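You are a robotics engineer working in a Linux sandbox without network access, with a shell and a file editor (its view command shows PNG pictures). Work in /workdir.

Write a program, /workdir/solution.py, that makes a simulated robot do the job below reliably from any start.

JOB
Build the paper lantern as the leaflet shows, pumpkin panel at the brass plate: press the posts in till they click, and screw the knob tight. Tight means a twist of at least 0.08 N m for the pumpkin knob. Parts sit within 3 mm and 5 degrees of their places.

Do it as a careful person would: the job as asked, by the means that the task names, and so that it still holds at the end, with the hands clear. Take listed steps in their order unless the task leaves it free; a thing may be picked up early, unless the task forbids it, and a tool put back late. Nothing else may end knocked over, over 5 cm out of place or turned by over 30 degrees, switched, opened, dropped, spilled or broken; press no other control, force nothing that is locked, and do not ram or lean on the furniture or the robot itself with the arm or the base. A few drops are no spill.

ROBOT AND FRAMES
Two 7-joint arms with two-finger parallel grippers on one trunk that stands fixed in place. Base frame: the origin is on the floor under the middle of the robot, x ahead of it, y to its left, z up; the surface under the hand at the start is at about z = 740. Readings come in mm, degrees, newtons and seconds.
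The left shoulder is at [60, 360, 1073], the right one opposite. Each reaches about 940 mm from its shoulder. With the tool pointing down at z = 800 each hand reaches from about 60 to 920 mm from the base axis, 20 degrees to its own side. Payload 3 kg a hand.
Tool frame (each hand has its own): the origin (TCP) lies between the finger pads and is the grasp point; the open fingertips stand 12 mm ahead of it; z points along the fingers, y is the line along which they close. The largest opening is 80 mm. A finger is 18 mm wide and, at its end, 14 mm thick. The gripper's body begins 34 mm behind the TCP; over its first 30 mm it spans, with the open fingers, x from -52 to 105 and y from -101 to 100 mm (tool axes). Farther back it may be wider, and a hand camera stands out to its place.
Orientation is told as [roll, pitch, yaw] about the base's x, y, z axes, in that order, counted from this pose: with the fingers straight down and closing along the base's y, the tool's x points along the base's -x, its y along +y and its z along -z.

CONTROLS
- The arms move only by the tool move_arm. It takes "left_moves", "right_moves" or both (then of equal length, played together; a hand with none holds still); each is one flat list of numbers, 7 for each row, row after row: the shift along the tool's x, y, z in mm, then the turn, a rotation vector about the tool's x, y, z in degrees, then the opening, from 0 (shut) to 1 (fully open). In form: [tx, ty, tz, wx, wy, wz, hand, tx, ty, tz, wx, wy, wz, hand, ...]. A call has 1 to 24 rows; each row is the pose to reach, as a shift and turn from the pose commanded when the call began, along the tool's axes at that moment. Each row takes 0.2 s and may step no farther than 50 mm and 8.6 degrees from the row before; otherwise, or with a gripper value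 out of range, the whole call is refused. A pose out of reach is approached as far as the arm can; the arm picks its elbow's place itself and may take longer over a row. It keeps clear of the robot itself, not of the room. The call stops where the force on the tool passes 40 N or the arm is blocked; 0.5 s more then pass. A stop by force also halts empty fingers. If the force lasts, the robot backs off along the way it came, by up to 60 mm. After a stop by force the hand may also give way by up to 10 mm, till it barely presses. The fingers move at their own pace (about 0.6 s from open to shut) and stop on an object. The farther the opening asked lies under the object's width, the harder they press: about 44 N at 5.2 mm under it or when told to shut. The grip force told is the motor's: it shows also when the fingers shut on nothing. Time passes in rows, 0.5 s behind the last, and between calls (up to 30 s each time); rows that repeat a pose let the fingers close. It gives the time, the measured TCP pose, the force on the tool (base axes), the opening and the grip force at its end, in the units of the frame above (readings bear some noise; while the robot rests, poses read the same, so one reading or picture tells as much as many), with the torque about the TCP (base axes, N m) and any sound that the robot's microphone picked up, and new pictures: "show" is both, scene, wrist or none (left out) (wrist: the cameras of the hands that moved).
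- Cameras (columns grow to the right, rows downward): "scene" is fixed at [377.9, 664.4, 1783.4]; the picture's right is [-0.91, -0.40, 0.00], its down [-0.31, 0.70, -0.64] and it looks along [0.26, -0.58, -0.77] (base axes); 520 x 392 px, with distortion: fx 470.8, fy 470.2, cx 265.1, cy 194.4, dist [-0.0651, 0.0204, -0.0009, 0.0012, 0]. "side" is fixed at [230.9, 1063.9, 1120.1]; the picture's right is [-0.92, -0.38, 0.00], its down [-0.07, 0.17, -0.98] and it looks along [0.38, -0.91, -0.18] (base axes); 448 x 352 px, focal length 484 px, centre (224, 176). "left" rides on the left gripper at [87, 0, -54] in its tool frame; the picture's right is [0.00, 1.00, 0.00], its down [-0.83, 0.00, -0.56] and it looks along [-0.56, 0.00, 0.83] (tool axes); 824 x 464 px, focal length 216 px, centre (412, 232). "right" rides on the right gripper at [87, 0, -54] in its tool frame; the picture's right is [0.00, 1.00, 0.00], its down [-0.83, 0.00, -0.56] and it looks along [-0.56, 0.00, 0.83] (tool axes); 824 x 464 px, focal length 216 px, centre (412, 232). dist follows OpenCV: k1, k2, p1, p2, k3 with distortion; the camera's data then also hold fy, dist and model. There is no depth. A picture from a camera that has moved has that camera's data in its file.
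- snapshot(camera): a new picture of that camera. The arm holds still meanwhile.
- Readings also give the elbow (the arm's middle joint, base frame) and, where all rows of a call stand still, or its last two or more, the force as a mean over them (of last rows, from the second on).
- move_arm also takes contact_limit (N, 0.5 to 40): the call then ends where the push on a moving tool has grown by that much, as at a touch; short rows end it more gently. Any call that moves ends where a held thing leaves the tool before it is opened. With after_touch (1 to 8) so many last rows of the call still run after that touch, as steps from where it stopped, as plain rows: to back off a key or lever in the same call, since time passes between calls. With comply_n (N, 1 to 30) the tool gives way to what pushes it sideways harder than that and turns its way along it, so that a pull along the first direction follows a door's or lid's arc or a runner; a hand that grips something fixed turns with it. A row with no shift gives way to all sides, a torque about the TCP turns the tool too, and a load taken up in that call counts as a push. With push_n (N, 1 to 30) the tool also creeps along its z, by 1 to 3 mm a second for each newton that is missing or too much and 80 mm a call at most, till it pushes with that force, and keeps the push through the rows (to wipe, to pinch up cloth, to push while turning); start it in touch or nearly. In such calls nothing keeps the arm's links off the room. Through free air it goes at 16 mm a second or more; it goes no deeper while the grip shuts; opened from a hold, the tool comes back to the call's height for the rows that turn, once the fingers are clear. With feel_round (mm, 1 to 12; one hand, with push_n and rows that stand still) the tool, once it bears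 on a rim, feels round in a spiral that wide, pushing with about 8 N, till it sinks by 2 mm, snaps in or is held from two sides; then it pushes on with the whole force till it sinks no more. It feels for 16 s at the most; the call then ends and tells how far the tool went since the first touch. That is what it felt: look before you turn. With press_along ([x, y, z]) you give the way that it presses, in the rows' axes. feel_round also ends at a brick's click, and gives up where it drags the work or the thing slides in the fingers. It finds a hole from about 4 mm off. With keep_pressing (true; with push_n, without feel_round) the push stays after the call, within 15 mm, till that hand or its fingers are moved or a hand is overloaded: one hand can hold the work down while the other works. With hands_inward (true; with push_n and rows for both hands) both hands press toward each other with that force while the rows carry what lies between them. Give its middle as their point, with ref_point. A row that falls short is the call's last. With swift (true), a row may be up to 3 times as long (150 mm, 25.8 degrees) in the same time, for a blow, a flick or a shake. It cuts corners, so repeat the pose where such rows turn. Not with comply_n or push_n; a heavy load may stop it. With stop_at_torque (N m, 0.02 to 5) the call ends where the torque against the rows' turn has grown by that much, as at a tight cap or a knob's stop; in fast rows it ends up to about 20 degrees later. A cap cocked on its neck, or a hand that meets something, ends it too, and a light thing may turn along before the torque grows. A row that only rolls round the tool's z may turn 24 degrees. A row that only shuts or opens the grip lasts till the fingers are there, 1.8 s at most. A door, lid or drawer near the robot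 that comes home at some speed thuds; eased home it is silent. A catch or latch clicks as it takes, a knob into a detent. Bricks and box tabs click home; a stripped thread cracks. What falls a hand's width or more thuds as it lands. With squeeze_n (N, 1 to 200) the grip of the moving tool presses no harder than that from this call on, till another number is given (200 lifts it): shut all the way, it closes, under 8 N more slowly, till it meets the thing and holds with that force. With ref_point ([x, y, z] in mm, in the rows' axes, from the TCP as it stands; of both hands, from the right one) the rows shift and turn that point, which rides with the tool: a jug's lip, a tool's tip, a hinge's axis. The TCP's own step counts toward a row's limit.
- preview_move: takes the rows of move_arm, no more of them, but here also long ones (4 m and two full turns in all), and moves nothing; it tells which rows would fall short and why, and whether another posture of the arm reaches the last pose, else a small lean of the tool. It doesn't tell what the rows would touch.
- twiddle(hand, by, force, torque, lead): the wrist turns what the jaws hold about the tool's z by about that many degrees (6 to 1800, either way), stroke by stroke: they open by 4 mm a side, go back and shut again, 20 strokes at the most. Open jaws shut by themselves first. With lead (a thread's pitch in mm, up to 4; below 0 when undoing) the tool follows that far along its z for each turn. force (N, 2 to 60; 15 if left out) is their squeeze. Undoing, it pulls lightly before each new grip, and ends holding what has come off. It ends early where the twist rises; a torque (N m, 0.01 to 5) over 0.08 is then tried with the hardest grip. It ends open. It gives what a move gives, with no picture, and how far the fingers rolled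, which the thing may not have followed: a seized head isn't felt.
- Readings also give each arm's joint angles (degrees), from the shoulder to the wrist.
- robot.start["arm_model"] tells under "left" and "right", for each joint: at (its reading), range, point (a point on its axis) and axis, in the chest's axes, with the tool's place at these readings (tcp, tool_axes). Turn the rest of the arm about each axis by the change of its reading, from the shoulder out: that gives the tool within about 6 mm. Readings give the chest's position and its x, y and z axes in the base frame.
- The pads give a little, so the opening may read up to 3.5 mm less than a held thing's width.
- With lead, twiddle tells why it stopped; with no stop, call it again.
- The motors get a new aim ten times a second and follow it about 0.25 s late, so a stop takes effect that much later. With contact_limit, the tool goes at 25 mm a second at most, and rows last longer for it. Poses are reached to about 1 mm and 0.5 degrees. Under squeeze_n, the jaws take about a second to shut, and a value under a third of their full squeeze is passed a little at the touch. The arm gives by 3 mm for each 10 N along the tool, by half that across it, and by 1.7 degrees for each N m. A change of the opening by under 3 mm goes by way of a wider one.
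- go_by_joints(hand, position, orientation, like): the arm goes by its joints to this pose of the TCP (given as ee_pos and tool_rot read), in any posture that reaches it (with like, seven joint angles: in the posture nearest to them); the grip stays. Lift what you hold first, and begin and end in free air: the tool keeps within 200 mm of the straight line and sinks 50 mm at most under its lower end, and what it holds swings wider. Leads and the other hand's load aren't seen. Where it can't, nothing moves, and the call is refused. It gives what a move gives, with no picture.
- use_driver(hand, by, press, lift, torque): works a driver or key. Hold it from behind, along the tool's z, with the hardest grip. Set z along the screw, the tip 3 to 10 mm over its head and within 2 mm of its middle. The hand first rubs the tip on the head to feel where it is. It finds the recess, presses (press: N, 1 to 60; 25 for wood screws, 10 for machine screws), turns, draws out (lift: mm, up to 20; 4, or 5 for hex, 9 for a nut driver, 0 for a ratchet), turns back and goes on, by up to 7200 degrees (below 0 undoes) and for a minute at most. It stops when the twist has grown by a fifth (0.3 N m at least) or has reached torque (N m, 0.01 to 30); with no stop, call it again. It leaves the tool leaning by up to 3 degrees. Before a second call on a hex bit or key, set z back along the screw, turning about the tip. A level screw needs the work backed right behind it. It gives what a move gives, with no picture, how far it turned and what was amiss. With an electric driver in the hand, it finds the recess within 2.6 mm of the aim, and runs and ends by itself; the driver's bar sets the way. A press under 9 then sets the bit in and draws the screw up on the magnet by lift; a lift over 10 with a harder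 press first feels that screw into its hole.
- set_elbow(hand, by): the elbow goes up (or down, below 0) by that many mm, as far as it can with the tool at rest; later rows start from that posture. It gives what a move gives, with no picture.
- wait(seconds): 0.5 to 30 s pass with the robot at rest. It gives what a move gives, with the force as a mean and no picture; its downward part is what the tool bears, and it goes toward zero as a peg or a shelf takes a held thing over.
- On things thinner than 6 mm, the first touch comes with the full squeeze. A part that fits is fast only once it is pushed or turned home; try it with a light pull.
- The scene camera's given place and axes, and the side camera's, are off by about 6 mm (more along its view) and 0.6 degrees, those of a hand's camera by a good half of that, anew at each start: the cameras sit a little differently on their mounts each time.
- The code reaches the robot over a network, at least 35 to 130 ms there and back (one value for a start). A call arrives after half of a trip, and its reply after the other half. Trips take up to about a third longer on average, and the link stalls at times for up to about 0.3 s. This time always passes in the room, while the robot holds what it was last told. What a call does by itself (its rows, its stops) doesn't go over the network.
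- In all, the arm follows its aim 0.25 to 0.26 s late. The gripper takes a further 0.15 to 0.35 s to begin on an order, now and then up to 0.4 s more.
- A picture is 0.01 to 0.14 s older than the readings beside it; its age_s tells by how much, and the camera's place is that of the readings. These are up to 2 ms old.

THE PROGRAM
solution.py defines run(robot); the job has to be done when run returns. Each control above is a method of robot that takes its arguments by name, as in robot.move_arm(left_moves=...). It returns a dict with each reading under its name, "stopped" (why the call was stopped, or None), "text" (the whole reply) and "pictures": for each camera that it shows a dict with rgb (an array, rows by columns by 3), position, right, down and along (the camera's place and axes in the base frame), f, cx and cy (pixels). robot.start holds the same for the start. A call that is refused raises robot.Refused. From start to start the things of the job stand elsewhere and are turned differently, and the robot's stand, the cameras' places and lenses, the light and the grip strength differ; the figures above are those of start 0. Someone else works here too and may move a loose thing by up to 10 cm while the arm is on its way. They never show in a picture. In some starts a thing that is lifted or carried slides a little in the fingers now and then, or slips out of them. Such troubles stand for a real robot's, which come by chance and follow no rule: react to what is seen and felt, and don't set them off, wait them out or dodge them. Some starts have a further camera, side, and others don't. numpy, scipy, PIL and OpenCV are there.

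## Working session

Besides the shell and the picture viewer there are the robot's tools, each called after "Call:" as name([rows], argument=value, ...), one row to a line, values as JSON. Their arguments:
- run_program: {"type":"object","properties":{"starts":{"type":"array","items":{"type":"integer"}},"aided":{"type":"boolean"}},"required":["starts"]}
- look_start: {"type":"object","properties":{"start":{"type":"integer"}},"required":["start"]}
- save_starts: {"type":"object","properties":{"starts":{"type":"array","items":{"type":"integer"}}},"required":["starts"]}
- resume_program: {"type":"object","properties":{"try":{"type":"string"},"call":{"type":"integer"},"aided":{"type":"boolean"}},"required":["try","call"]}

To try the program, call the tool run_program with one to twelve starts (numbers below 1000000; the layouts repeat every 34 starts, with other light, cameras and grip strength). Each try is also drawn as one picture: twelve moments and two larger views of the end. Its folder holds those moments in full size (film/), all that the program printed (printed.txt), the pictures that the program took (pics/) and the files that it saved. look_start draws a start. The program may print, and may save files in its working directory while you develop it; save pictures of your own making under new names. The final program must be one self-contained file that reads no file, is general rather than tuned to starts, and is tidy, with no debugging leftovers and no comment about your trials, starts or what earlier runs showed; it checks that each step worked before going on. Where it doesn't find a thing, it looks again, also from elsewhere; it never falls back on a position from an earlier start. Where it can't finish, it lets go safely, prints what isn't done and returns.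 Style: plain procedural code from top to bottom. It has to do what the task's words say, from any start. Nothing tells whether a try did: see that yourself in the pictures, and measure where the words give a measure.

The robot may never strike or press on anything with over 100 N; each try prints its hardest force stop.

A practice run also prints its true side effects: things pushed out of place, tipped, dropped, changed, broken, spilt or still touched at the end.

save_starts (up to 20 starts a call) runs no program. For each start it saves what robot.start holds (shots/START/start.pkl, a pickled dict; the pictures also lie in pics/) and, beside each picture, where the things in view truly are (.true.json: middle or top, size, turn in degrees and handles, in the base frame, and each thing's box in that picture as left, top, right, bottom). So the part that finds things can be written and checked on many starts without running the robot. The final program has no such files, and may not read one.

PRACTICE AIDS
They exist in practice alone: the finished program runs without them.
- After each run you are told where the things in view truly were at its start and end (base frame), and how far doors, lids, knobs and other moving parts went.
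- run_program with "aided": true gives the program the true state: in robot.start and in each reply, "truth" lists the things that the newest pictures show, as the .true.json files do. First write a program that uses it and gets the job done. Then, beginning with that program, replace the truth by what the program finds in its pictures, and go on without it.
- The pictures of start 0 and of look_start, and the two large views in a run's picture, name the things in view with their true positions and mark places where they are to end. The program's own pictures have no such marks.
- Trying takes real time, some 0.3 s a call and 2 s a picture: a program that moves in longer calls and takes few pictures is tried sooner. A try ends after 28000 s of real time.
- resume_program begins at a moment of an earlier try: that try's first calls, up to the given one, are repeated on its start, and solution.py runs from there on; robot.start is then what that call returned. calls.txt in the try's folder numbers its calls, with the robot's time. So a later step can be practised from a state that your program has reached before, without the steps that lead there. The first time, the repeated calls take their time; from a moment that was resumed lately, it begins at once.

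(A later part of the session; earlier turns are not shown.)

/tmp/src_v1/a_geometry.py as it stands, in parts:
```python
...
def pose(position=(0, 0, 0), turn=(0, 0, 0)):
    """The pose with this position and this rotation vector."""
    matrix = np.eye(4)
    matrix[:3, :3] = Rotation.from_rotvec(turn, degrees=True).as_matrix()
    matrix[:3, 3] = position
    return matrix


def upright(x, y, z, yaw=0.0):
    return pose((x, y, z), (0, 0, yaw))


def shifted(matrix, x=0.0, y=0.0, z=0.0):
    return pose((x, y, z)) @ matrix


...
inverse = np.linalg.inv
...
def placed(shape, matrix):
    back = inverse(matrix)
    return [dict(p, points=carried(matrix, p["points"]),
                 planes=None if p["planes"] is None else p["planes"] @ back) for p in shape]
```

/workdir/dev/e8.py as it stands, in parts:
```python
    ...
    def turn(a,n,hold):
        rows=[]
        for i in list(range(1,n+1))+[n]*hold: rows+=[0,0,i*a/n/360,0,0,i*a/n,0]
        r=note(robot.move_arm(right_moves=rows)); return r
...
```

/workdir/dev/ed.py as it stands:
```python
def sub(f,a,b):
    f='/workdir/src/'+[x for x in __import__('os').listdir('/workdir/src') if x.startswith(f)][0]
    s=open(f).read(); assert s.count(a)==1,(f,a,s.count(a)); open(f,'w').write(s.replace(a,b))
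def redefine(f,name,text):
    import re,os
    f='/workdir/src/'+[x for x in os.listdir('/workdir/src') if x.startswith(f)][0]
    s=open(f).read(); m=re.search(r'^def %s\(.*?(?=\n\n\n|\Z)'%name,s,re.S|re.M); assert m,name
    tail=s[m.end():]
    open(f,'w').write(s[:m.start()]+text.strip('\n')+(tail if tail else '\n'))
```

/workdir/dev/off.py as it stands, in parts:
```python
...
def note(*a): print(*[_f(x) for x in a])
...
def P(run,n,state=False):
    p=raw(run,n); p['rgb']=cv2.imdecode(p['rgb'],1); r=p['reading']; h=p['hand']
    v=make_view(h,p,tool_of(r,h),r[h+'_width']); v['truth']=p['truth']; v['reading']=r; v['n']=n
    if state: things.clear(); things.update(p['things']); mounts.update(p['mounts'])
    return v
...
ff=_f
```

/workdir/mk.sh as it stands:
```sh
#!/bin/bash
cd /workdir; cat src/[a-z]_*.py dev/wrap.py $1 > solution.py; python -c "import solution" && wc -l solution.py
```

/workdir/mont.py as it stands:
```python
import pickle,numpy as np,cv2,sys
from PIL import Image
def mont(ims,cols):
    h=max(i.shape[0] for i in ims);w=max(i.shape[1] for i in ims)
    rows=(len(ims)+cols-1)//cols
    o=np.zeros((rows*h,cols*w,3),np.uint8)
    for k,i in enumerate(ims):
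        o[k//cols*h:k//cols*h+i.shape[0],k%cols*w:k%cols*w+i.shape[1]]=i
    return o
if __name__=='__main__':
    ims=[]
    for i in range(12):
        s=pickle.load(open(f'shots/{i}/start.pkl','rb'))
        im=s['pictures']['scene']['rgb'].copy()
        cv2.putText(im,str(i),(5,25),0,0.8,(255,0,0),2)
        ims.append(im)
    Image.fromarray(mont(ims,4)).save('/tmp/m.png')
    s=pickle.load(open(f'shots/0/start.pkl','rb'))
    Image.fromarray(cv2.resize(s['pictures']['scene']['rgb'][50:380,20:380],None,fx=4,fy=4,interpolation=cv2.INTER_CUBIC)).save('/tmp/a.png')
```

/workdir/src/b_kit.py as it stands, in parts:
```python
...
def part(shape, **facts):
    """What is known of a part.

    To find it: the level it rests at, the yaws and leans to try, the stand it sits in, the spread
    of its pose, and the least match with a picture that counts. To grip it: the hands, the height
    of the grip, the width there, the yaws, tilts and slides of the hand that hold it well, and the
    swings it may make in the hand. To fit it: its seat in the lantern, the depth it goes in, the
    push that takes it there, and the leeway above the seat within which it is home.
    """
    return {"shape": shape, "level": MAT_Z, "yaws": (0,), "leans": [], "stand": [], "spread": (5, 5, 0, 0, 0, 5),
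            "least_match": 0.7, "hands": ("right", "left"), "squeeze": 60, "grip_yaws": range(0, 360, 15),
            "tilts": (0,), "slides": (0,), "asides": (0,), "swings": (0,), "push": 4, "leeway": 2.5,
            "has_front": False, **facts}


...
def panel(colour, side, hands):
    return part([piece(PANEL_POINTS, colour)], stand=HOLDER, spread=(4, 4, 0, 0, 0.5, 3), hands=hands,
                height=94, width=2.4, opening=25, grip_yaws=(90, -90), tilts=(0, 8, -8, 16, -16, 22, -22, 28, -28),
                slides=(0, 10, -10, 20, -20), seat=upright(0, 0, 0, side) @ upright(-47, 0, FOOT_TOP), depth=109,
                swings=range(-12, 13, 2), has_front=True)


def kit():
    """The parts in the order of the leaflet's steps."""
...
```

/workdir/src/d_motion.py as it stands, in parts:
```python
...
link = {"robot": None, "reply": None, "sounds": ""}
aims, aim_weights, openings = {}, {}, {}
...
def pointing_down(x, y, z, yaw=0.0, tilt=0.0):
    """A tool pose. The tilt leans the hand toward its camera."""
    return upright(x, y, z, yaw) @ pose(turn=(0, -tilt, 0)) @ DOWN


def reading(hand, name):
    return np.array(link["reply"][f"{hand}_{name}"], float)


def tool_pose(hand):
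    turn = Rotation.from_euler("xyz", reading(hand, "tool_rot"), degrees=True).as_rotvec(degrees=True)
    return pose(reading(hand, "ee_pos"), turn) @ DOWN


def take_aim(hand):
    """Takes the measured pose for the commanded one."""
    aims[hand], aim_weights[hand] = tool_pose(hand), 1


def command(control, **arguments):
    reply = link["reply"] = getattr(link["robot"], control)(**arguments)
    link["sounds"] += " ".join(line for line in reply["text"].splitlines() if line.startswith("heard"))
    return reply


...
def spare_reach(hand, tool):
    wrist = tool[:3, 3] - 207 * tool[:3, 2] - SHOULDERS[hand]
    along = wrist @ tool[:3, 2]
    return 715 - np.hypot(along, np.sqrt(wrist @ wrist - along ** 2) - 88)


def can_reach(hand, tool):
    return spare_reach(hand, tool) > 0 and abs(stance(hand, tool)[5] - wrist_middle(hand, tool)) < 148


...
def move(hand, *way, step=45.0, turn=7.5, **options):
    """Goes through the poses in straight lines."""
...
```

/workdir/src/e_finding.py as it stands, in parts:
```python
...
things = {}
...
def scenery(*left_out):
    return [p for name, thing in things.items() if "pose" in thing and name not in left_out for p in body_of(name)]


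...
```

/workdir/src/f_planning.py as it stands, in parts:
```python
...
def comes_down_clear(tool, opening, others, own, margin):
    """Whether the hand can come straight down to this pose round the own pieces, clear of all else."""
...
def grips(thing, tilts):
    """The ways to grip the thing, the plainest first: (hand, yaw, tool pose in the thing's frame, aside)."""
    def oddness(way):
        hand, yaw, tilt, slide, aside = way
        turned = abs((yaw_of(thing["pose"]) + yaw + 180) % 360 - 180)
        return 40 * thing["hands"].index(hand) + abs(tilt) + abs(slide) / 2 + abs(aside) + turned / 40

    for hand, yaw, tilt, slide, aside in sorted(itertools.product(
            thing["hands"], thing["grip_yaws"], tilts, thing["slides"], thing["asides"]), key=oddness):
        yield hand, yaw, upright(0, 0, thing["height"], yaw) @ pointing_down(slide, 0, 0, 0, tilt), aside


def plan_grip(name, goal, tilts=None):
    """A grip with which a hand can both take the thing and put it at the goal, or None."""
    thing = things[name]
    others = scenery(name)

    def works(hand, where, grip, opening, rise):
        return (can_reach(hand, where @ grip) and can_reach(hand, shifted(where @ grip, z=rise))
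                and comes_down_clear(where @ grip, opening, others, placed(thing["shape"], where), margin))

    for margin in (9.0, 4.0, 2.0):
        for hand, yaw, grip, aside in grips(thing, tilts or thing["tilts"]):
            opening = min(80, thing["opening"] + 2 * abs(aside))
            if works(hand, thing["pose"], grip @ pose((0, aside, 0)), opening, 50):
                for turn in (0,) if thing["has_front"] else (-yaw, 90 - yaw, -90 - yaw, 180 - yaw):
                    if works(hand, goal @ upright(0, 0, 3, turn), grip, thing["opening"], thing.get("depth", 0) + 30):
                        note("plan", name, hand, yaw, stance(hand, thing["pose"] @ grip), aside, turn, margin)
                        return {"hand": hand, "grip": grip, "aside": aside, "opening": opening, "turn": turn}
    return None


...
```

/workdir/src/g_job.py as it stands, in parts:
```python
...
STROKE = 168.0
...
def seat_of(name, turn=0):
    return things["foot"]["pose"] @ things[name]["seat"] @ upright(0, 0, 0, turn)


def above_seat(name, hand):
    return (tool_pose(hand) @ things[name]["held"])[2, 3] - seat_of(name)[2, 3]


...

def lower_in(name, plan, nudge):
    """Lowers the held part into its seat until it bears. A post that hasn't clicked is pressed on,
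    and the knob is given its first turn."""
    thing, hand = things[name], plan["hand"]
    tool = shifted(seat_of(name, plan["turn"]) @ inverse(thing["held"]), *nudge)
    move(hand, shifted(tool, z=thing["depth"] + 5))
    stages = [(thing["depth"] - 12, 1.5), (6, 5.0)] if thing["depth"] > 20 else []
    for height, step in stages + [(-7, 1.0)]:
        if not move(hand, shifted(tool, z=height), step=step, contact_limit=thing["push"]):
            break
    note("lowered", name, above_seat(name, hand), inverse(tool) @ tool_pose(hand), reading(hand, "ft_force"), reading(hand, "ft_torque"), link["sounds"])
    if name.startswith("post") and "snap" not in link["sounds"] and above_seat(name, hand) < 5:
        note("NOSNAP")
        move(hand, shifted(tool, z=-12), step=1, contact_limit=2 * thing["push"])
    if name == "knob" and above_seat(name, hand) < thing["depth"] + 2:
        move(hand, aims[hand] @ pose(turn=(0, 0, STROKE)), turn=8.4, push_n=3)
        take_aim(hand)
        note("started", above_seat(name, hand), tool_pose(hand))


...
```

```bash
cd /workdir/dev; cat > /tmp/t.py <<'E'
from off import *
v=P((18,13),88,state=True)
things["foot"]["shape"] = things["foot"]["shape"] + placed(things.pop("bat panel")["shape"], kit()["bat panel"]["seat"])
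name='pumpkin panel'; th=things[name]; print(ff(th['pose']), ff(things['foot']['pose']))
others=scenery(name); goal=seat_of(name)
for hand in ('left','right'):
  for yaw in (90,-90):
    for tilt in (22,28,34,40,46,-22,-28,-34,-40,-46):
      for slide in (0,10,20,28,-10,-20,-28):
        for h in (94,100):
          g=upright(0,0,h,yaw)@pointing_down(slide,0,0,0,tilt)
          s=spare_reach(hand,th['pose']@g); s2=spare_reach(hand,shifted(th['pose']@g,z=50))
          if s>-3:
            m=[mm for mm in (2,4,9) if comes_down_clear(goal@upright(0,0,3)@g,25,others,placed(th['shape'],goal@upright(0,0,3)),mm)]
            m0=[mm for mm in (2,4,9) if comes_down_clear(th['pose']@g,25,others,placed(th['shape'],th['pose']),mm)]
            print(hand,yaw,tilt,slide,h,round(s,1),round(s2,1),can_reach(hand,th['pose']@g),can_reach(hand,goal@g),m0,m)
E
python /tmp/t.py 2>&1 | head -70 || true; cp /tmp/t.py ./t15.py; python t15.py | head -70
```

```text
Traceback (most recent call last):
  File "/tmp/t.py", line 1, in <module>
    from off import *
ModuleNotFoundError: No module named 'off'
<845.3 64.9 746.0|0.0 -0.2 -0.2> <680.2 -68.7 746.0|0.0 0.0 -1.1>
left 90 -28 28 94 -2.6 -0.3 False False [2, 4, 9] []
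left 90 -28 28 100 -2.1 -0.2 False False [2, 4, 9] [2]
left 90 -34 20 94 -1.6 1.5 False False [2, 4] [2]
left 90 -34 20 100 -1.0 1.6 False False [2, 4, 9] [2, 4]
left 90 -34 28 94 0.0 3.1 False False [2, 4, 9] []
left 90 -34 28 100 0.6 3.2 False False [2, 4, 9] []
left 90 -40 10 94 -1.7 2.2 False False [2, 4] []
left 90 -40 10 100 -1.0 2.5 False False [2, 4, 9] [2, 4]
left 90 -40 20 94 0.3 4.1 False False [2, 4] []
left 90 -40 20 100 0.9 4.4 False False [2, 4, 9] [2, 4]
left 90 -40 28 94 1.7 5.6 False False [2, 4, 9] []
left 90 -40 28 100 2.4 5.8 False False [2, 4, 9] []
left 90 -46 0 94 -2.5 2.3 False False [] []
left 90 -46 0 100 -1.7 2.7 False False [2, 4] []
left 90 -46 10 94 -0.6 4.2 False False [2] []
left 90 -46 10 100 0.2 4.6 False False [2, 4] []
left 90 -46 20 94 1.2 6.0 False False [2, 4] []
left 90 -46 20 100 2.0 6.3 False False [2, 4, 9] [2]
left 90 -46 28 94 2.5 7.3 False False [2, 4, 9] []
left 90 -46 28 100 3.3 7.6 False False [2, 4, 9] []
left -90 28 -28 94 -2.6 -0.3 False True [2, 4, 9] []
left -90 28 -28 100 -2.1 -0.2 False True [2, 4, 9] [2]
left -90 34 -20 94 -1.6 1.5 False True [2, 4] []
left -90 34 -20 100 -1.0 1.6 False True [2, 4, 9] [2, 4]
left -90 34 -28 94 0.0 3.1 True True [2, 4, 9] []
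left -90 34 -28 100 0.6 3.2 True True [2, 4, 9] []
left -90 40 -10 94 -1.7 2.2 False True [2] []
left -90 40 -10 100 -1.0 2.5 False True [2, 4, 9] [2, 4]
left -90 40 -20 94 0.3 4.1 True True [2, 4] []
left -90 40 -20 100 0.9 4.4 True True [2, 4, 9] [2, 4]
left -90 40 -28 94 1.7 5.6 True True [2, 4, 9] []
left -90 40 -28 100 2.4 5.8 True True [2, 4, 9] []
left -90 46 0 94 -2.5 2.3 False True [] []
left -90 46 0 100 -1.7 2.7 False True [2, 4] [2, 4]
left -90 46 -10 94 -0.6 4.2 False True [2] []
left -90 46 -10 100 0.2 4.6 True True [2, 4] []
left -90 46 -20 94 1.2 6.0 True True [2, 4] []
left -90 46 -20 100 2.0 6.3 True True [2, 4, 9] [2]
left -90 46 -28 94 2.5 7.3 True True [2, 4, 9] []
left -90 46 -28 100 3.3 7.6 True True [2, 4, 9] []
```

```bash
cd /workdir/dev; cat > /tmp/e.py <<'E'
import sys; sys.path.insert(0,'/workdir/dev')
from ed import *
redefine('g','lower_in','''
def feel_for_grooves(hand):
    """Lets a panel that bears on the posts' tops feel round until it sinks."""
    downward = [float(v) for v in -aims[hand][2, :3]]
    command("move_arm", **{hand + "_moves": [0] * 14}, push_n=3, feel_round=3, press_along=downward)
    take_aim(hand)


def lower_in(name, plan, nudge):
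    """Lowers the held part into its seat until it bears. A post that hasn't clicked is pressed on,
    and the knob is given its first turn."""
    thing, hand = things[name], plan["hand"]
    tool = shifted(seat_of(name, plan["turn"]) @ inverse(thing["held"]), *nudge)
    move(hand, shifted(tool, z=thing["depth"] + 5))
    if name.endswith("panel"):
        if not move(hand, shifted(tool, z=thing["depth"] - 12), step=1.5, contact_limit=thing["push"]):
            feel_for_grooves(hand)
            note("felt", inverse(seat_of(name)) @ tool_pose(hand) @ thing["held"], reading(hand, "ft_force"))
        if above_seat(name, hand) > thing["depth"] - 7:
            return
        if not move(hand, shifted(tool, z=6), step=5, contact_limit=2 * thing["push"]):
            return
    move(hand, shifted(tool, z=-7), step=1, contact_limit=thing["push"])
    note("lowered", name, above_seat(name, hand), inverse(tool) @ tool_pose(hand), reading(hand, "ft_force"), reading(hand, "ft_torque"), link["sounds"])
    if name.startswith("post") and "snap" not in link["sounds"] and above_seat(name, hand) < 5:
        note("NOSNAP")
        move(hand, shifted(tool, z=-12), step=1, contact_limit=2 * thing["push"])
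    if name == "knob" and above_seat(name, hand) < thing["depth"] + 2:
        move(hand, aims[hand] @ pose(turn=(0, 0, STROKE)), turn=8.4, push_n=3)
        take_aim(hand)
        note("started", above_seat(name, hand), tool_pose(hand))
''')
sub('b','''tilts=(0, 8, -8, 16, -16, 22, -22, 28, -28),
                slides=(0, 10, -10, 20, -20), seat''','''tilts=(0, 8, -8, 16, -16, 22, -22, 28, -28, 40, -40),
                slides=((0, 0), (10, 0), (-10, 0), (20, 0), (-20, 0), (20, 6), (-20, 6)), seat''')
sub('b','"slides": (0,)','"slides": ((0, 0),)')
sub('f','abs(slide) / 2 + abs(aside)','abs(slide[0]) / 2 + 3 * slide[1] + abs(aside)')
sub('f','pointing_down(slide, 0, 0, 0, tilt), aside','pointing_down(slide[0], 0, slide[1], 0, tilt), aside')
sub('d','return 715 -','return 716 -')
E
python /tmp/e.py; cat > t15.py <<'E'
from off import *
v=P((18,13),88,state=True)
things["foot"]["shape"] = things["foot"]["shape"] + placed(things.pop("bat panel")["shape"], kit()["bat panel"]["seat"])
name='pumpkin panel'; th=things[name]; K=kit()[name]; th.update(tilts=K['tilts'],slides=K['slides'])
import time
p0=th['pose']
for dx in (-1,0,1,2):
    th['pose']=shifted(p0,dx); t=time.time(); print(plan_grip(name,seat_of(name)) is not None,time.time()-t)
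E
python t15.py
```

```text
plan pumpkin panel left -90 [843.95  84.92 846.   -40.    -0.06 -90.27] 0 0 4.00
True 0.19069218635559082
plan pumpkin panel left -90 [844.95  84.92 846.   -40.    -0.06 -90.27] 0 0 4.00
True 0.18144559860229492
plan pumpkin panel left -90 [845.95  84.92 846.   -40.    -0.06 -90.27] 0 0 4.00
True 0.18120408058166504
False 0.18111920356750488
```

```bash
cd /workdir/dev; cat > /tmp/e.py <<'E'
import sys; sys.path.insert(0,'/workdir/dev')
from ed import *
sub('d','''def can_reach(hand, tool):
    return spare_reach(hand, tool) > 0 and''','''def can_reach(hand, tool, stretch):
    return spare_reach(hand, tool) > -stretch and''')
sub('f','''(can_reach(hand, where @ grip) and can_reach(hand, shifted(where @ grip, z=rise))''','''(all(can_reach(hand, shifted(where @ grip, z=up), stretch) for up in (0, rise))''')
sub('f','for margin in (9.0, 4.0, 2.0):','for margin, stretch in ((9.0, 0.0), (4.0, 0.0), (2.0, 0.0), (2.0, 2.5)):')
E
python /tmp/e.py; python t15.py; grep -n can_reach ../src/*; cd ..; ./mk.sh
```

```text
plan pumpkin panel left -90 [843.95  84.92 846.   -40.    -0.06 -90.27] 0 0 4.00
True 0.2316129207611084
plan pumpkin panel left -90 [844.95  84.92 846.   -40.    -0.06 -90.27] 0 0 4.00
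True 0.20784878730773926
plan pumpkin panel left -90 [845.95  84.92 846.   -40.    -0.06 -90.27] 0 0 4.00
True 0.18910837173461914
plan pumpkin panel left -90 [846.95  84.92 846.   -40.    -0.06 -90.27] 0 0 2.00
True 0.3337271213531494
../src/d_motion.py:68:def can_reach(hand, tool, stretch):
../src/f_planning.py:55:        return (all(can_reach(hand, shifted(where @ grip, z=up), stretch) for up in (0, rise))
1261 solution.py
```

Call:
run_program(starts=[47,30,31,32,33,35,37,38,39,40,41,42], aided=false)

```text
start 47: the program ran to its end; ended at 733 s after 440 calls; force stops 0; side effects: none; picture: runs/019_start47/film.png
truly, at the start (base frame, mm): battery tea light middle [585.0, -62.0, 759.0], turned -127.0 degrees; pumpkin lantern panel middle [845.0, 65.0, 800.0], turned -90.0 degrees; bat lantern panel middle [845.0, -405.0, 800.0], turned -90.0 degrees; leaf lantern panel middle [845.0, 195.0, 800.0], turned -90.0 degrees; acorn lantern panel middle [845.0, -275.0, 800.0], turned -90.0 degrees; lantern roof middle [627.0, -411.0, 771.0], turned 93.0 degrees; corner post middle [690.0, 235.0, 812.0], turned -90.0 degrees; corner post middle [690.0, 173.0, 812.0], turned -90.0 degrees; corner post middle [690.0, 111.0, 812.0], turned -90.0 degrees; corner post middle [690.0, 49.0, 812.0], turned -90.0 degrees; pumpkin knob middle [711.0, -246.0, 760.0], turned -13.0 degrees; lantern project board middle [760.0, -105.0, 754.0], turned -90.0 degrees; lantern foot middle [790.0, -105.0, 757.0], turned -90.0 degrees
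truly, at the end (base frame, mm): battery tea light middle [681.0, -65.0, 780.0], turned -128.0 degrees; pumpkin lantern panel middle [634.0, -64.0, 816.0], turned -91.0 degrees; bat lantern panel middle [679.0, -112.0, 816.0], turned -1.0 degrees; leaf lantern panel middle [728.0, -67.0, 816.0], turned 89.0 degrees; acorn lantern panel middle [682.0, -19.0, 816.0], turned 179.0 degrees; lantern roof middle [681.0, -65.0, 897.0], turned 87.0 degrees; corner post middle [635.0, -17.0, 816.0], turned -91.0 degrees; corner post middle [633.0, -111.0, 816.0], turned -91.0 degrees; corner post middle [729.0, -19.0, 816.0], turned -91.0 degrees; corner post middle [727.0, -113.0, 816.0], turned -92.0 degrees; pumpkin knob middle [681.0, -65.0, 928.0], turned 120.0 degrees
The lantern is built, and its knob is tight.

real 2125 cpu 200 calls 440

start 30: the program ran to its end; ended at 704 s after 416 calls; force stops 0; side effects: none; picture: runs/019_start30/film.png
truly, at the start (base frame, mm): battery tea light middle [563.0, -39.0, 764.0], turned 38.0 degrees; pumpkin lantern panel middle [795.0, 165.0, 800.0], turned -90.0 degrees; bat lantern panel middle [795.0, -305.0, 800.0], turned -90.0 degrees; leaf lantern panel middle [795.0, 295.0, 800.0], turned -90.0 degrees; acorn lantern panel middle [795.0, -175.0, 800.0], turned -90.0 degrees; lantern roof middle [633.0, -320.0, 771.0], turned 16.0 degrees; corner post middle [640.0, 335.0, 812.0], turned -90.0 degrees; corner post middle [640.0, 273.0, 812.0], turned -90.0 degrees; corner post middle [640.0, 211.0, 812.0], turned -90.0 degrees; corner post middle [640.0, 149.0, 812.0], turned -90.0 degrees; pumpkin knob middle [667.0, -106.0, 760.0], turned 142.0 degrees; lantern project board middle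 [710.0, -5.0, 754.0], turned -90.0 degrees; lantern foot middle [740.0, -5.0, 757.0], turned -90.0 degrees
truly, at the end (base frame, mm): battery tea light middle [720.0, 12.0, 780.0], turned 34.0 degrees; pumpkin lantern panel middle [674.0, 15.0, 816.0], turned -94.0 degrees; bat lantern panel middle [717.0, -35.0, 816.0], turned -5.0 degrees; leaf lantern panel middle [767.0, 8.0, 816.0], turned 86.0 degrees; acorn lantern panel middle [724.0, 58.0, 816.0], turned 176.0 degrees; lantern roof middle [721.0, 12.0, 897.0], turned -5.0 degrees; corner post middle [677.0, 63.0, 816.0], turned -94.0 degrees; corner post middle [670.0, -31.0, 816.0], turned -94.0 degrees; corner post middle [771.0, 55.0, 816.0], turned -94.0 degrees; corner post middle [764.0, -38.0, 816.0], turned -94.0 degrees; pumpkin knob middle [721.0, 12.0, 928.0], turned -132.0 degrees
The lantern is built, and its knob is tight.

real 2070 cpu 203 calls 416

start 31: the program ran to its end; ended at 734 s after 422 calls; force stops 0; side effects: none; picture: runs/019_start31/film.png
truly, at the start (base frame, mm): battery tea light middle [736.0, -211.0, 764.0], turned 14.0 degrees; pumpkin lantern panel middle [845.0, 65.0, 800.0], turned -90.0 degrees; bat lantern panel middle [845.0, -405.0, 800.0], turned -90.0 degrees; leaf lantern panel middle [845.0, 195.0, 800.0], turned -90.0 degrees; acorn lantern panel middle [845.0, -275.0, 800.0], turned -90.0 degrees; lantern roof middle [685.0, -465.0, 771.0], turned 69.0 degrees; corner post middle [690.0, 235.0, 812.0], turned -90.0 degrees; corner post middle [690.0, 173.0, 812.0], turned -90.0 degrees; corner post middle [690.0, 111.0, 812.0], turned -90.0 degrees; corner post middle [690.0, 49.0, 812.0], turned -90.0 degrees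; pumpkin knob middle [809.0, -246.0, 760.0], turned 162.0 degrees
truly, at the end (base frame, mm): battery tea light middle [681.0, -67.0, 780.0], turned 43.0 degrees; pumpkin lantern panel middle [634.0, -67.0, 816.0], turned -91.0 degrees; bat lantern panel middle [681.0, -114.0, 816.0], turned 0.0 degrees; leaf lantern panel middle [728.0, -68.0, 816.0], turned 89.0 degrees; acorn lantern panel middle [682.0, -21.0, 816.0], turned 179.0 degrees; lantern roof middle [682.0, -68.0, 897.0], turned 89.0 degrees; corner post middle [635.0, -20.0, 816.0], turned -91.0 degrees; corner post middle [634.0, -114.0, 816.0], turned -91.0 degrees; corner post middle [729.0, -21.0, 816.0], turned -91.0 degrees; corner post middle [728.0, -115.0, 816.0], turned -91.0 degrees; pumpkin knob middle [682.0, -68.0, 928.0], turned -45.0 degrees
The lantern is built, and its knob is tight.

real 2119 cpu 197 calls 422

start 32: the program ran to its end; ended at 739 s after 427 calls; force stops 0; side effects: none; picture: runs/019_start32/film.png
truly, at the start (base frame, mm): battery tea light middle [581.0, -176.0, 764.0], turned 61.0 degrees; pumpkin lantern panel middle [795.0, 165.0, 800.0], turned -90.0 degrees; bat lantern panel middle [795.0, -305.0, 800.0], turned -90.0 degrees; leaf lantern panel middle [795.0, 295.0, 800.0], turned -90.0 degrees; acorn lantern panel middle [795.0, -175.0, 800.0], turned -90.0 degrees; lantern roof middle [690.0, -371.0, 771.0], turned 3.0 degrees; corner post middle [640.0, 335.0, 812.0], turned -90.0 degrees; corner post middle [640.0, 273.0, 812.0], turned -90.0 degrees; corner post middle [640.0, 211.0, 812.0], turned -90.0 degrees; corner post middle [640.0, 149.0, 812.0], turned -90.0 degrees; pumpkin knob middle [734.0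, -202.0, 760.0], turned 0.0 degrees; lantern project board middle [710.0, -5.0, 754.0], turned -90.0 degrees; lantern foot middle [740.0, -5.0, 757.0], turned -90.0 degrees
truly, at the end (base frame, mm): battery tea light middle [723.0, 4.0, 780.0], turned 59.0 degrees; pumpkin lantern panel middle [676.0, 4.0, 816.0], turned -92.0 degrees; bat lantern panel middle [722.0, -44.0, 816.0], turned -2.0 degrees; leaf lantern panel middle [770.0, 1.0, 816.0], turned 88.0 degrees; acorn lantern panel middle [724.0, 50.0, 816.0], turned 178.0 degrees; lantern roof middle [723.0, 3.0, 897.0], turned -3.0 degrees; corner post middle [678.0, 51.0, 816.0], turned -92.0 degrees; corner post middle [675.0, -43.0, 816.0], turned -92.0 degrees; corner post middle [771.0, 48.0, 816.0], turned -92.0 degrees; corner post middle [769.0, -46.0, 816.0], turned -92.0 degrees; pumpkin knob middle [723.0, 3.0, 928.0], turned 155.0 degrees
The lantern is built, and its knob is tight.

real 2178 cpu 198 calls 427

start 33: the program ran to its end; ended at 747 s after 433 calls; force stops 0; side effects: none; picture: runs/019_start33/film.png
truly, at the start (base frame, mm): battery tea light middle [689.0, -264.0, 764.0], turned 179.0 degrees; pumpkin lantern panel middle [795.0, 65.0, 800.0], turned -90.0 degrees; bat lantern panel middle [795.0, -405.0, 800.0], turned -90.0 degrees; leaf lantern panel middle [795.0, 195.0, 800.0], turned -90.0 degrees; acorn lantern panel middle [795.0, -275.0, 800.0], turned -90.0 degrees; lantern roof middle [577.0, -325.0, 771.0], turned -176.0 degrees; corner post middle [640.0, 235.0, 812.0], turned -90.0 degrees; corner post middle [640.0, 173.0, 812.0], turned -90.0 degrees; corner post middle [640.0, 111.0, 812.0], turned -90.0 degrees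; corner post middle [640.0, 49.0, 812.0], turned -90.0 degrees; pumpkin knob middle [739.0, -291.0, 760.0], turned -166.0 degrees; lantern project board middle [710.0, -105.0, 754.0], turned -90.0 degrees; lantern foot middle [740.0, -105.0, 757.0], turned -90.0 degrees
truly, at the end (base frame, mm): battery tea light middle [683.0, -64.0, 780.0], turned 177.0 degrees; pumpkin lantern panel middle [635.0, -62.0, 816.0], turned -92.0 degrees; bat lantern panel middle [682.0, -110.0, 816.0], turned -2.0 degrees; leaf lantern panel middle [729.0, -65.0, 816.0], turned 88.0 degrees; acorn lantern panel middle [685.0, -17.0, 816.0], turned 178.0 degrees; lantern roof middle [683.0, -63.0, 897.0], turned 177.0 degrees; corner post middle [638.0, -15.0, 816.0], turned -92.0 degrees; corner post middle [634.0, -109.0, 816.0], turned -92.0 degrees; corner post middle [732.0, -18.0, 816.0], turned -92.0 degrees; corner post middle [728.0, -112.0, 816.0], turned -92.0 degrees; pumpkin knob middle [683.0, -63.0, 928.0], turned -14.0 degrees
The lantern is built, and its knob is tight.
c153 p42 MISS post 4
real 2196 cpu 199 calls 433

start 35: the program ran to its end; ended at 708 s after 418 calls; force stops 0; side effects: none; picture: runs/019_start35/film.png
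truly, at the start (base frame, mm): battery tea light middle [638.0, -48.0, 764.0], turned -21.0 degrees; pumpkin lantern panel middle [795.0, 215.0, 800.0], turned -90.0 degrees; bat lantern panel middle [795.0, -255.0, 800.0], turned -90.0 degrees; leaf lantern panel middle [795.0, 345.0, 800.0], turned -90.0 degrees; acorn lantern panel middle [795.0, -125.0, 800.0], turned -90.0 degrees; lantern roof middle [645.0, -333.0, 771.0], turned -8.0 degrees; corner post middle [640.0, 385.0, 812.0], turned -90.0 degrees; corner post middle [640.0, 323.0, 812.0], turned -90.0 degrees; corner post middle [640.0, 261.0, 812.0], turned -90.0 degrees; corner post middle [640.0, 199.0, 812.0], turned -90.0 degrees; pumpkin knob middle [664.0, -152.0, 760.0], turned 140.0 degrees; lantern project board middle [710.0, 45.0, 754.0], turned -90.0 degrees; lantern foot middle [740.0, 45.0, 757.0], turned -90.0 degrees
truly, at the end (base frame, mm): battery tea light middle [687.0, 75.0, 780.0], turned -83.0 degrees; pumpkin lantern panel middle [640.0, 76.0, 816.0], turned -91.0 degrees; bat lantern panel middle [686.0, 28.0, 816.0], turned -1.0 degrees; leaf lantern panel middle [734.0, 74.0, 816.0], turned 89.0 degrees; acorn lantern panel middle [688.0, 123.0, 816.0], turned 179.0 degrees; lantern roof middle [687.0, 76.0, 897.0], turned -2.0 degrees; corner post middle [641.0, 124.0, 816.0], turned -91.0 degrees; corner post middle [638.0, 30.0, 816.0], turned -91.0 degrees; corner post middle [735.0, 121.0, 816.0], turned -91.0 degrees; corner post middle [732.0, 28.0, 816.0], turned -91.0 degrees; pumpkin knob middle [687.0, 76.0, 928.0], turned -70.0 degrees
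The lantern is built, and its knob is tight.

real 2131 cpu 201 calls 418

start 37: the program ran to its end; ended at 782 s after 466 calls; force stops 0; side effects: none; picture: runs/019_start37/film.png
truly, at the start (base frame, mm): battery tea light middle [572.0, -99.0, 764.0], turned 91.0 degrees; pumpkin lantern panel middle [795.0, 65.0, 800.0], turned -90.0 degrees; bat lantern panel middle [795.0, -405.0, 800.0], turned -90.0 degrees; leaf lantern panel middle [795.0, 195.0, 800.0], turned -90.0 degrees; acorn lantern panel middle [795.0, -275.0, 800.0], turned -90.0 degrees; lantern roof middle [686.0, -497.0, 771.0], turned 155.0 degrees; corner post middle [640.0, 235.0, 812.0], turned -90.0 degrees; corner post middle [640.0, 173.0, 812.0], turned -90.0 degrees; corner post middle [640.0, 111.0, 812.0], turned -90.0 degrees; corner post middle [640.0, 49.0, 812.0], turned -90.0 degrees; pumpkin knob middle [674.0, -293.0, 760.0], turned -81.0 degrees; lantern project board middle [710.0, -105.0, 754.0], turned -90.0 degrees; lantern foot middle [740.0, -105.0, 757.0], turned -90.0 degrees
truly, at the end (base frame, mm): battery tea light middle [679.0, -74.0, 780.0], turned 72.0 degrees; pumpkin lantern panel middle [633.0, -71.0, 816.0], turned -95.0 degrees; bat lantern panel middle [675.0, -120.0, 816.0], turned -4.0 degrees; leaf lantern panel middle [726.0, -78.0, 816.0], turned 86.0 degrees; acorn lantern panel middle [682.0, -27.0, 816.0], turned 176.0 degrees; lantern roof middle [680.0, -73.0, 897.0], turned 176.0 degrees; corner post middle [636.0, -23.0, 816.0], turned -94.0 degrees; corner post middle [629.0, -117.0, 816.0], turned -94.0 degrees; corner post middle [730.0, -30.0, 816.0], turned -94.0 degrees; corner post middle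 [722.0, -124.0, 816.0], turned -94.0 degrees; pumpkin knob middle [680.0, -73.0, 928.0], turned 70.0 degrees
The lantern is built, and its knob is tight.
c147 p41 MISS post 3; c203 p57 MISS tea light
real 2248 cpu 227 calls 466

start 38: the program ran to its end; ended at 748 s after 423 calls; force stops 0; side effects: none; picture: runs/019_start38/film.png
truly, at the start (base frame, mm): battery tea light middle [852.0, -327.0, 764.0], turned -69.0 degrees; pumpkin lantern panel middle [795.0, 165.0, 800.0], turned -90.0 degrees; bat lantern panel middle [795.0, -305.0, 800.0], turned -90.0 degrees; leaf lantern panel middle [795.0, 295.0, 800.0], turned -90.0 degrees; acorn lantern panel middle [795.0, -175.0, 800.0], turned -90.0 degrees; lantern roof middle [683.0, -347.0, 771.0], turned -127.0 degrees; corner post middle [640.0, 335.0, 812.0], turned -90.0 degrees; corner post middle [640.0, 273.0, 812.0], turned -90.0 degrees; corner post middle [640.0, 211.0, 812.0], turned -90.0 degrees; corner post middle [640.0, 149.0, 812.0], turned -90.0 degrees; pumpkin knob middle [743.0, -168.0, 760.0], turned 70.0 degrees; lantern project board middle [710.0, -5.0, 754.0], turned -90.0 degrees; lantern foot middle [740.0, -5.0, 757.0], turned -90.0 degrees
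truly, at the end (base frame, mm): battery tea light middle [724.0, 6.0, 780.0], turned 137.0 degrees; pumpkin lantern panel middle [678.0, 7.0, 816.0], turned -92.0 degrees; bat lantern panel middle [723.0, -41.0, 816.0], turned -2.0 degrees; leaf lantern panel middle [771.0, 4.0, 816.0], turned 88.0 degrees; acorn lantern panel middle [726.0, 53.0, 816.0], turned 178.0 degrees; lantern roof middle [725.0, 6.0, 897.0], turned -93.0 degrees; corner post middle [679.0, 55.0, 816.0], turned -92.0 degrees; corner post middle [676.0, -39.0, 816.0], turned -92.0 degrees; corner post middle [773.0, 52.0, 816.0], turned -92.0 degrees; corner post middle [770.0, -42.0, 816.0], turned -92.0 degrees; pumpkin knob middle [725.0, 6.0, 928.0], turned -135.0 degrees
The lantern is built, and its knob is tight.

real 2174 cpu 211 calls 423

start 39: the program ran to its end; ended at 747 s after 420 calls; force stops 0; side effects: none; picture: runs/019_start39/film.png
truly, at the start (base frame, mm): battery tea light middle [589.0, -215.0, 759.0], turned -116.0 degrees; pumpkin lantern panel middle [845.0, 115.0, 800.0], turned -90.0 degrees; bat lantern panel middle [845.0, -355.0, 800.0], turned -90.0 degrees; leaf lantern panel middle [845.0, 245.0, 800.0], turned -90.0 degrees; acorn lantern panel middle [845.0, -225.0, 800.0], turned -90.0 degrees; lantern roof middle [728.0, -450.0, 771.0], turned -74.0 degrees; corner post middle [690.0, 285.0, 812.0], turned -90.0 degrees; corner post middle [690.0, 223.0, 812.0], turned -90.0 degrees; corner post middle [690.0, 161.0, 812.0], turned -90.0 degrees; corner post middle [690.0, 99.0, 812.0], turned -90.0 degrees; pumpkin knob middle [805.0, -263.0, 760.0], turned 45.0 degrees; lantern foot middle [790.0, -55.0, 757.0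], turned -90.0 degrees; lantern project board middle [760.0, -55.0, 754.0], turned -90.0 degrees
truly, at the end (base frame, mm): battery tea light middle [712.0, -13.0, 780.0], turned -119.0 degrees; pumpkin lantern panel middle [664.0, -11.0, 816.0], turned -93.0 degrees; bat lantern panel middle [710.0, -61.0, 816.0], turned -3.0 degrees; leaf lantern panel middle [759.0, -16.0, 816.0], turned 88.0 degrees; acorn lantern panel middle [714.0, 34.0, 816.0], turned 177.0 degrees; lantern roof middle [712.0, -13.0, 897.0], turned -94.0 degrees; corner post middle [667.0, 36.0, 816.0], turned -92.0 degrees; corner post middle [663.0, -58.0, 816.0], turned -93.0 degrees; corner post middle [761.0, 31.0, 816.0], turned -93.0 degrees; corner post middle [756.0, -63.0, 816.0], turned -93.0 degrees; pumpkin knob middle [712.0, -13.0, 928.0], turned -162.0 degrees
The lantern is built, and its knob is tight.

real 2118 cpu 207 calls 420

start 40: the program ran to its end; ended at 739 s after 440 calls; force stops 0; side effects: none; picture: runs/019_start40/film.png
truly, at the start (base frame, mm): battery tea light middle [634.0, -142.0, 764.0], turned 179.0 degrees; pumpkin lantern panel middle [795.0, 65.0, 800.0], turned -90.0 degrees; bat lantern panel middle [795.0, -405.0, 800.0], turned -90.0 degrees; leaf lantern panel middle [795.0, 195.0, 800.0], turned -90.0 degrees; acorn lantern panel middle [795.0, -275.0, 800.0], turned -90.0 degrees; lantern roof middle [699.0, -424.0, 771.0], turned -171.0 degrees; corner post middle [640.0, 235.0, 812.0], turned -90.0 degrees; corner post middle [640.0, 173.0, 812.0], turned -90.0 degrees; corner post middle [640.0, 111.0, 812.0], turned -90.0 degrees; corner post middle [640.0, 49.0, 812.0], turned -90.0 degrees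; pumpkin knob middle [743.0, -202.0, 760.0], turned 99.0 degrees; lantern project board middle [710.0, -105.0, 754.0], turned -90.0 degrees; lantern foot middle [740.0, -105.0, 757.0], turned -90.0 degrees
truly, at the end (base frame, mm): battery tea light middle [682.0, -57.0, 780.0], turned 163.0 degrees; pumpkin lantern panel middle [635.0, -57.0, 816.0], turned -91.0 degrees; bat lantern panel middle [682.0, -105.0, 816.0], turned -1.0 degrees; leaf lantern panel middle [729.0, -58.0, 816.0], turned 89.0 degrees; acorn lantern panel middle [683.0, -11.0, 816.0], turned 179.0 degrees; lantern roof middle [682.0, -57.0, 897.0], turned 178.0 degrees; corner post middle [636.0, -10.0, 816.0], turned -91.0 degrees; corner post middle [635.0, -104.0, 816.0], turned -91.0 degrees; corner post middle [730.0, -11.0, 816.0], turned -91.0 degrees; corner post middle [729.0, -105.0, 816.0], turned -90.0 degrees; pumpkin knob middle [682.0, -57.0, 928.0], turned -78.0 degrees
The lantern is built, and its knob is tight.

real 2161 cpu 206 calls 440

start 41: the program ran to its end; ended at 750 s after 425 calls; force stops 0; side effects: none; picture: runs/019_start41/film.png
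truly, at the start (base frame, mm): battery tea light middle [585.0, -113.0, 764.0], turned -45.0 degrees; pumpkin lantern panel middle [795.0, 165.0, 800.0], turned -90.0 degrees; bat lantern panel middle [795.0, -305.0, 800.0], turned -90.0 degrees; leaf lantern panel middle [795.0, 295.0, 800.0], turned -90.0 degrees; acorn lantern panel middle [795.0, -175.0, 800.0], turned -90.0 degrees; lantern roof middle [673.0, -375.0, 771.0], turned 28.0 degrees; corner post middle [640.0, 335.0, 812.0], turned -90.0 degrees; corner post middle [640.0, 273.0, 812.0], turned -90.0 degrees; corner post middle [640.0, 211.0, 812.0], turned -90.0 degrees; corner post middle [640.0, 149.0, 812.0], turned -90.0 degrees; pumpkin knob middle [733.0, -153.0, 760.0], turned 165.0 degrees; lantern project board middle [710.0, -5.0, 754.0], turned -90.0 degrees; lantern foot middle [740.0, -5.0, 757.0], turned -90.0 degrees
truly, at the end (base frame, mm): battery tea light middle [721.0, 7.0, 780.0], turned -47.0 degrees; pumpkin lantern panel middle [674.0, 9.0, 816.0], turned -92.0 degrees; bat lantern panel middle [721.0, -39.0, 816.0], turned -2.0 degrees; leaf lantern panel middle [769.0, 6.0, 816.0], turned 88.0 degrees; acorn lantern panel middle [724.0, 55.0, 816.0], turned 178.0 degrees; lantern roof middle [722.0, 8.0, 897.0], turned -3.0 degrees; corner post middle [677.0, 56.0, 816.0], turned -92.0 degrees; corner post middle [673.0, -38.0, 816.0], turned -92.0 degrees; corner post middle [771.0, 53.0, 816.0], turned -92.0 degrees; corner post middle [767.0, -41.0, 816.0], turned -92.0 degrees; pumpkin knob middle [722.0, 8.0, 928.0], turned -100.0 degrees
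The lantern is built, and its knob is tight.
c180 p50 SLID tea light
real 2122 cpu 189 calls 425

start 42: the program ran to its end; ended at 785 s after 447 calls; force stops 0; side effects: none; picture: runs/019_start42/film.png
truly, at the start (base frame, mm): battery tea light middle [681.0, -32.0, 764.0], turned -56.0 degrees; pumpkin lantern panel middle [845.0, 165.0, 800.0], turned -90.0 degrees; bat lantern panel middle [845.0, -305.0, 800.0], turned -90.0 degrees; leaf lantern panel middle [845.0, 295.0, 800.0], turned -90.0 degrees; acorn lantern panel middle [845.0, -175.0, 800.0], turned -90.0 degrees; lantern roof middle [663.0, -211.0, 771.0], turned -81.0 degrees; corner post middle [690.0, 335.0, 812.0], turned -90.0 degrees; corner post middle [690.0, 273.0, 812.0], turned -90.0 degrees; corner post middle [690.0, 211.0, 812.0], turned -90.0 degrees; corner post middle [690.0, 149.0, 812.0], turned -90.0 degrees; pumpkin knob middle [812.0, -210.0, 760.0], turned 77.0 degrees; lantern project board middle [760.0, -5.0, 754.0], turned -90.0 degrees; lantern foot middle [790.0, -5.0, 757.0], turned -90.0 degrees
truly, at the end (base frame, mm): battery tea light middle [721.0, 14.0, 780.0], turned -62.0 degrees; pumpkin lantern panel middle [675.0, 19.0, 816.0], turned -97.0 degrees; bat lantern panel middle [716.0, -33.0, 816.0], turned -7.0 degrees; leaf lantern panel middle [768.0, 8.0, 816.0], turned 84.0 degrees; acorn lantern panel middle [727.0, 60.0, 816.0], turned 173.0 degrees; lantern roof middle [721.0, 14.0, 897.0], turned -98.0 degrees; corner post middle [680.0, 66.0, 816.0], turned -96.0 degrees; corner post middle [669.0, -28.0, 816.0], turned -96.0 degrees; corner post middle [773.0, 55.0, 816.0], turned -96.0 degrees; corner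 post middle [763.0, -38.0, 816.0], turned -96.0 degrees; pumpkin knob middle [721.0, 14.0, 928.0], turned -103.0 degrees
The lantern is built, and its knob is tight.
c213 p61 SLID acorn panel; c331 p89 MOVED knob; c349 p95 SLID knob <-0.1
real 2185 cpu 205 calls 447
```

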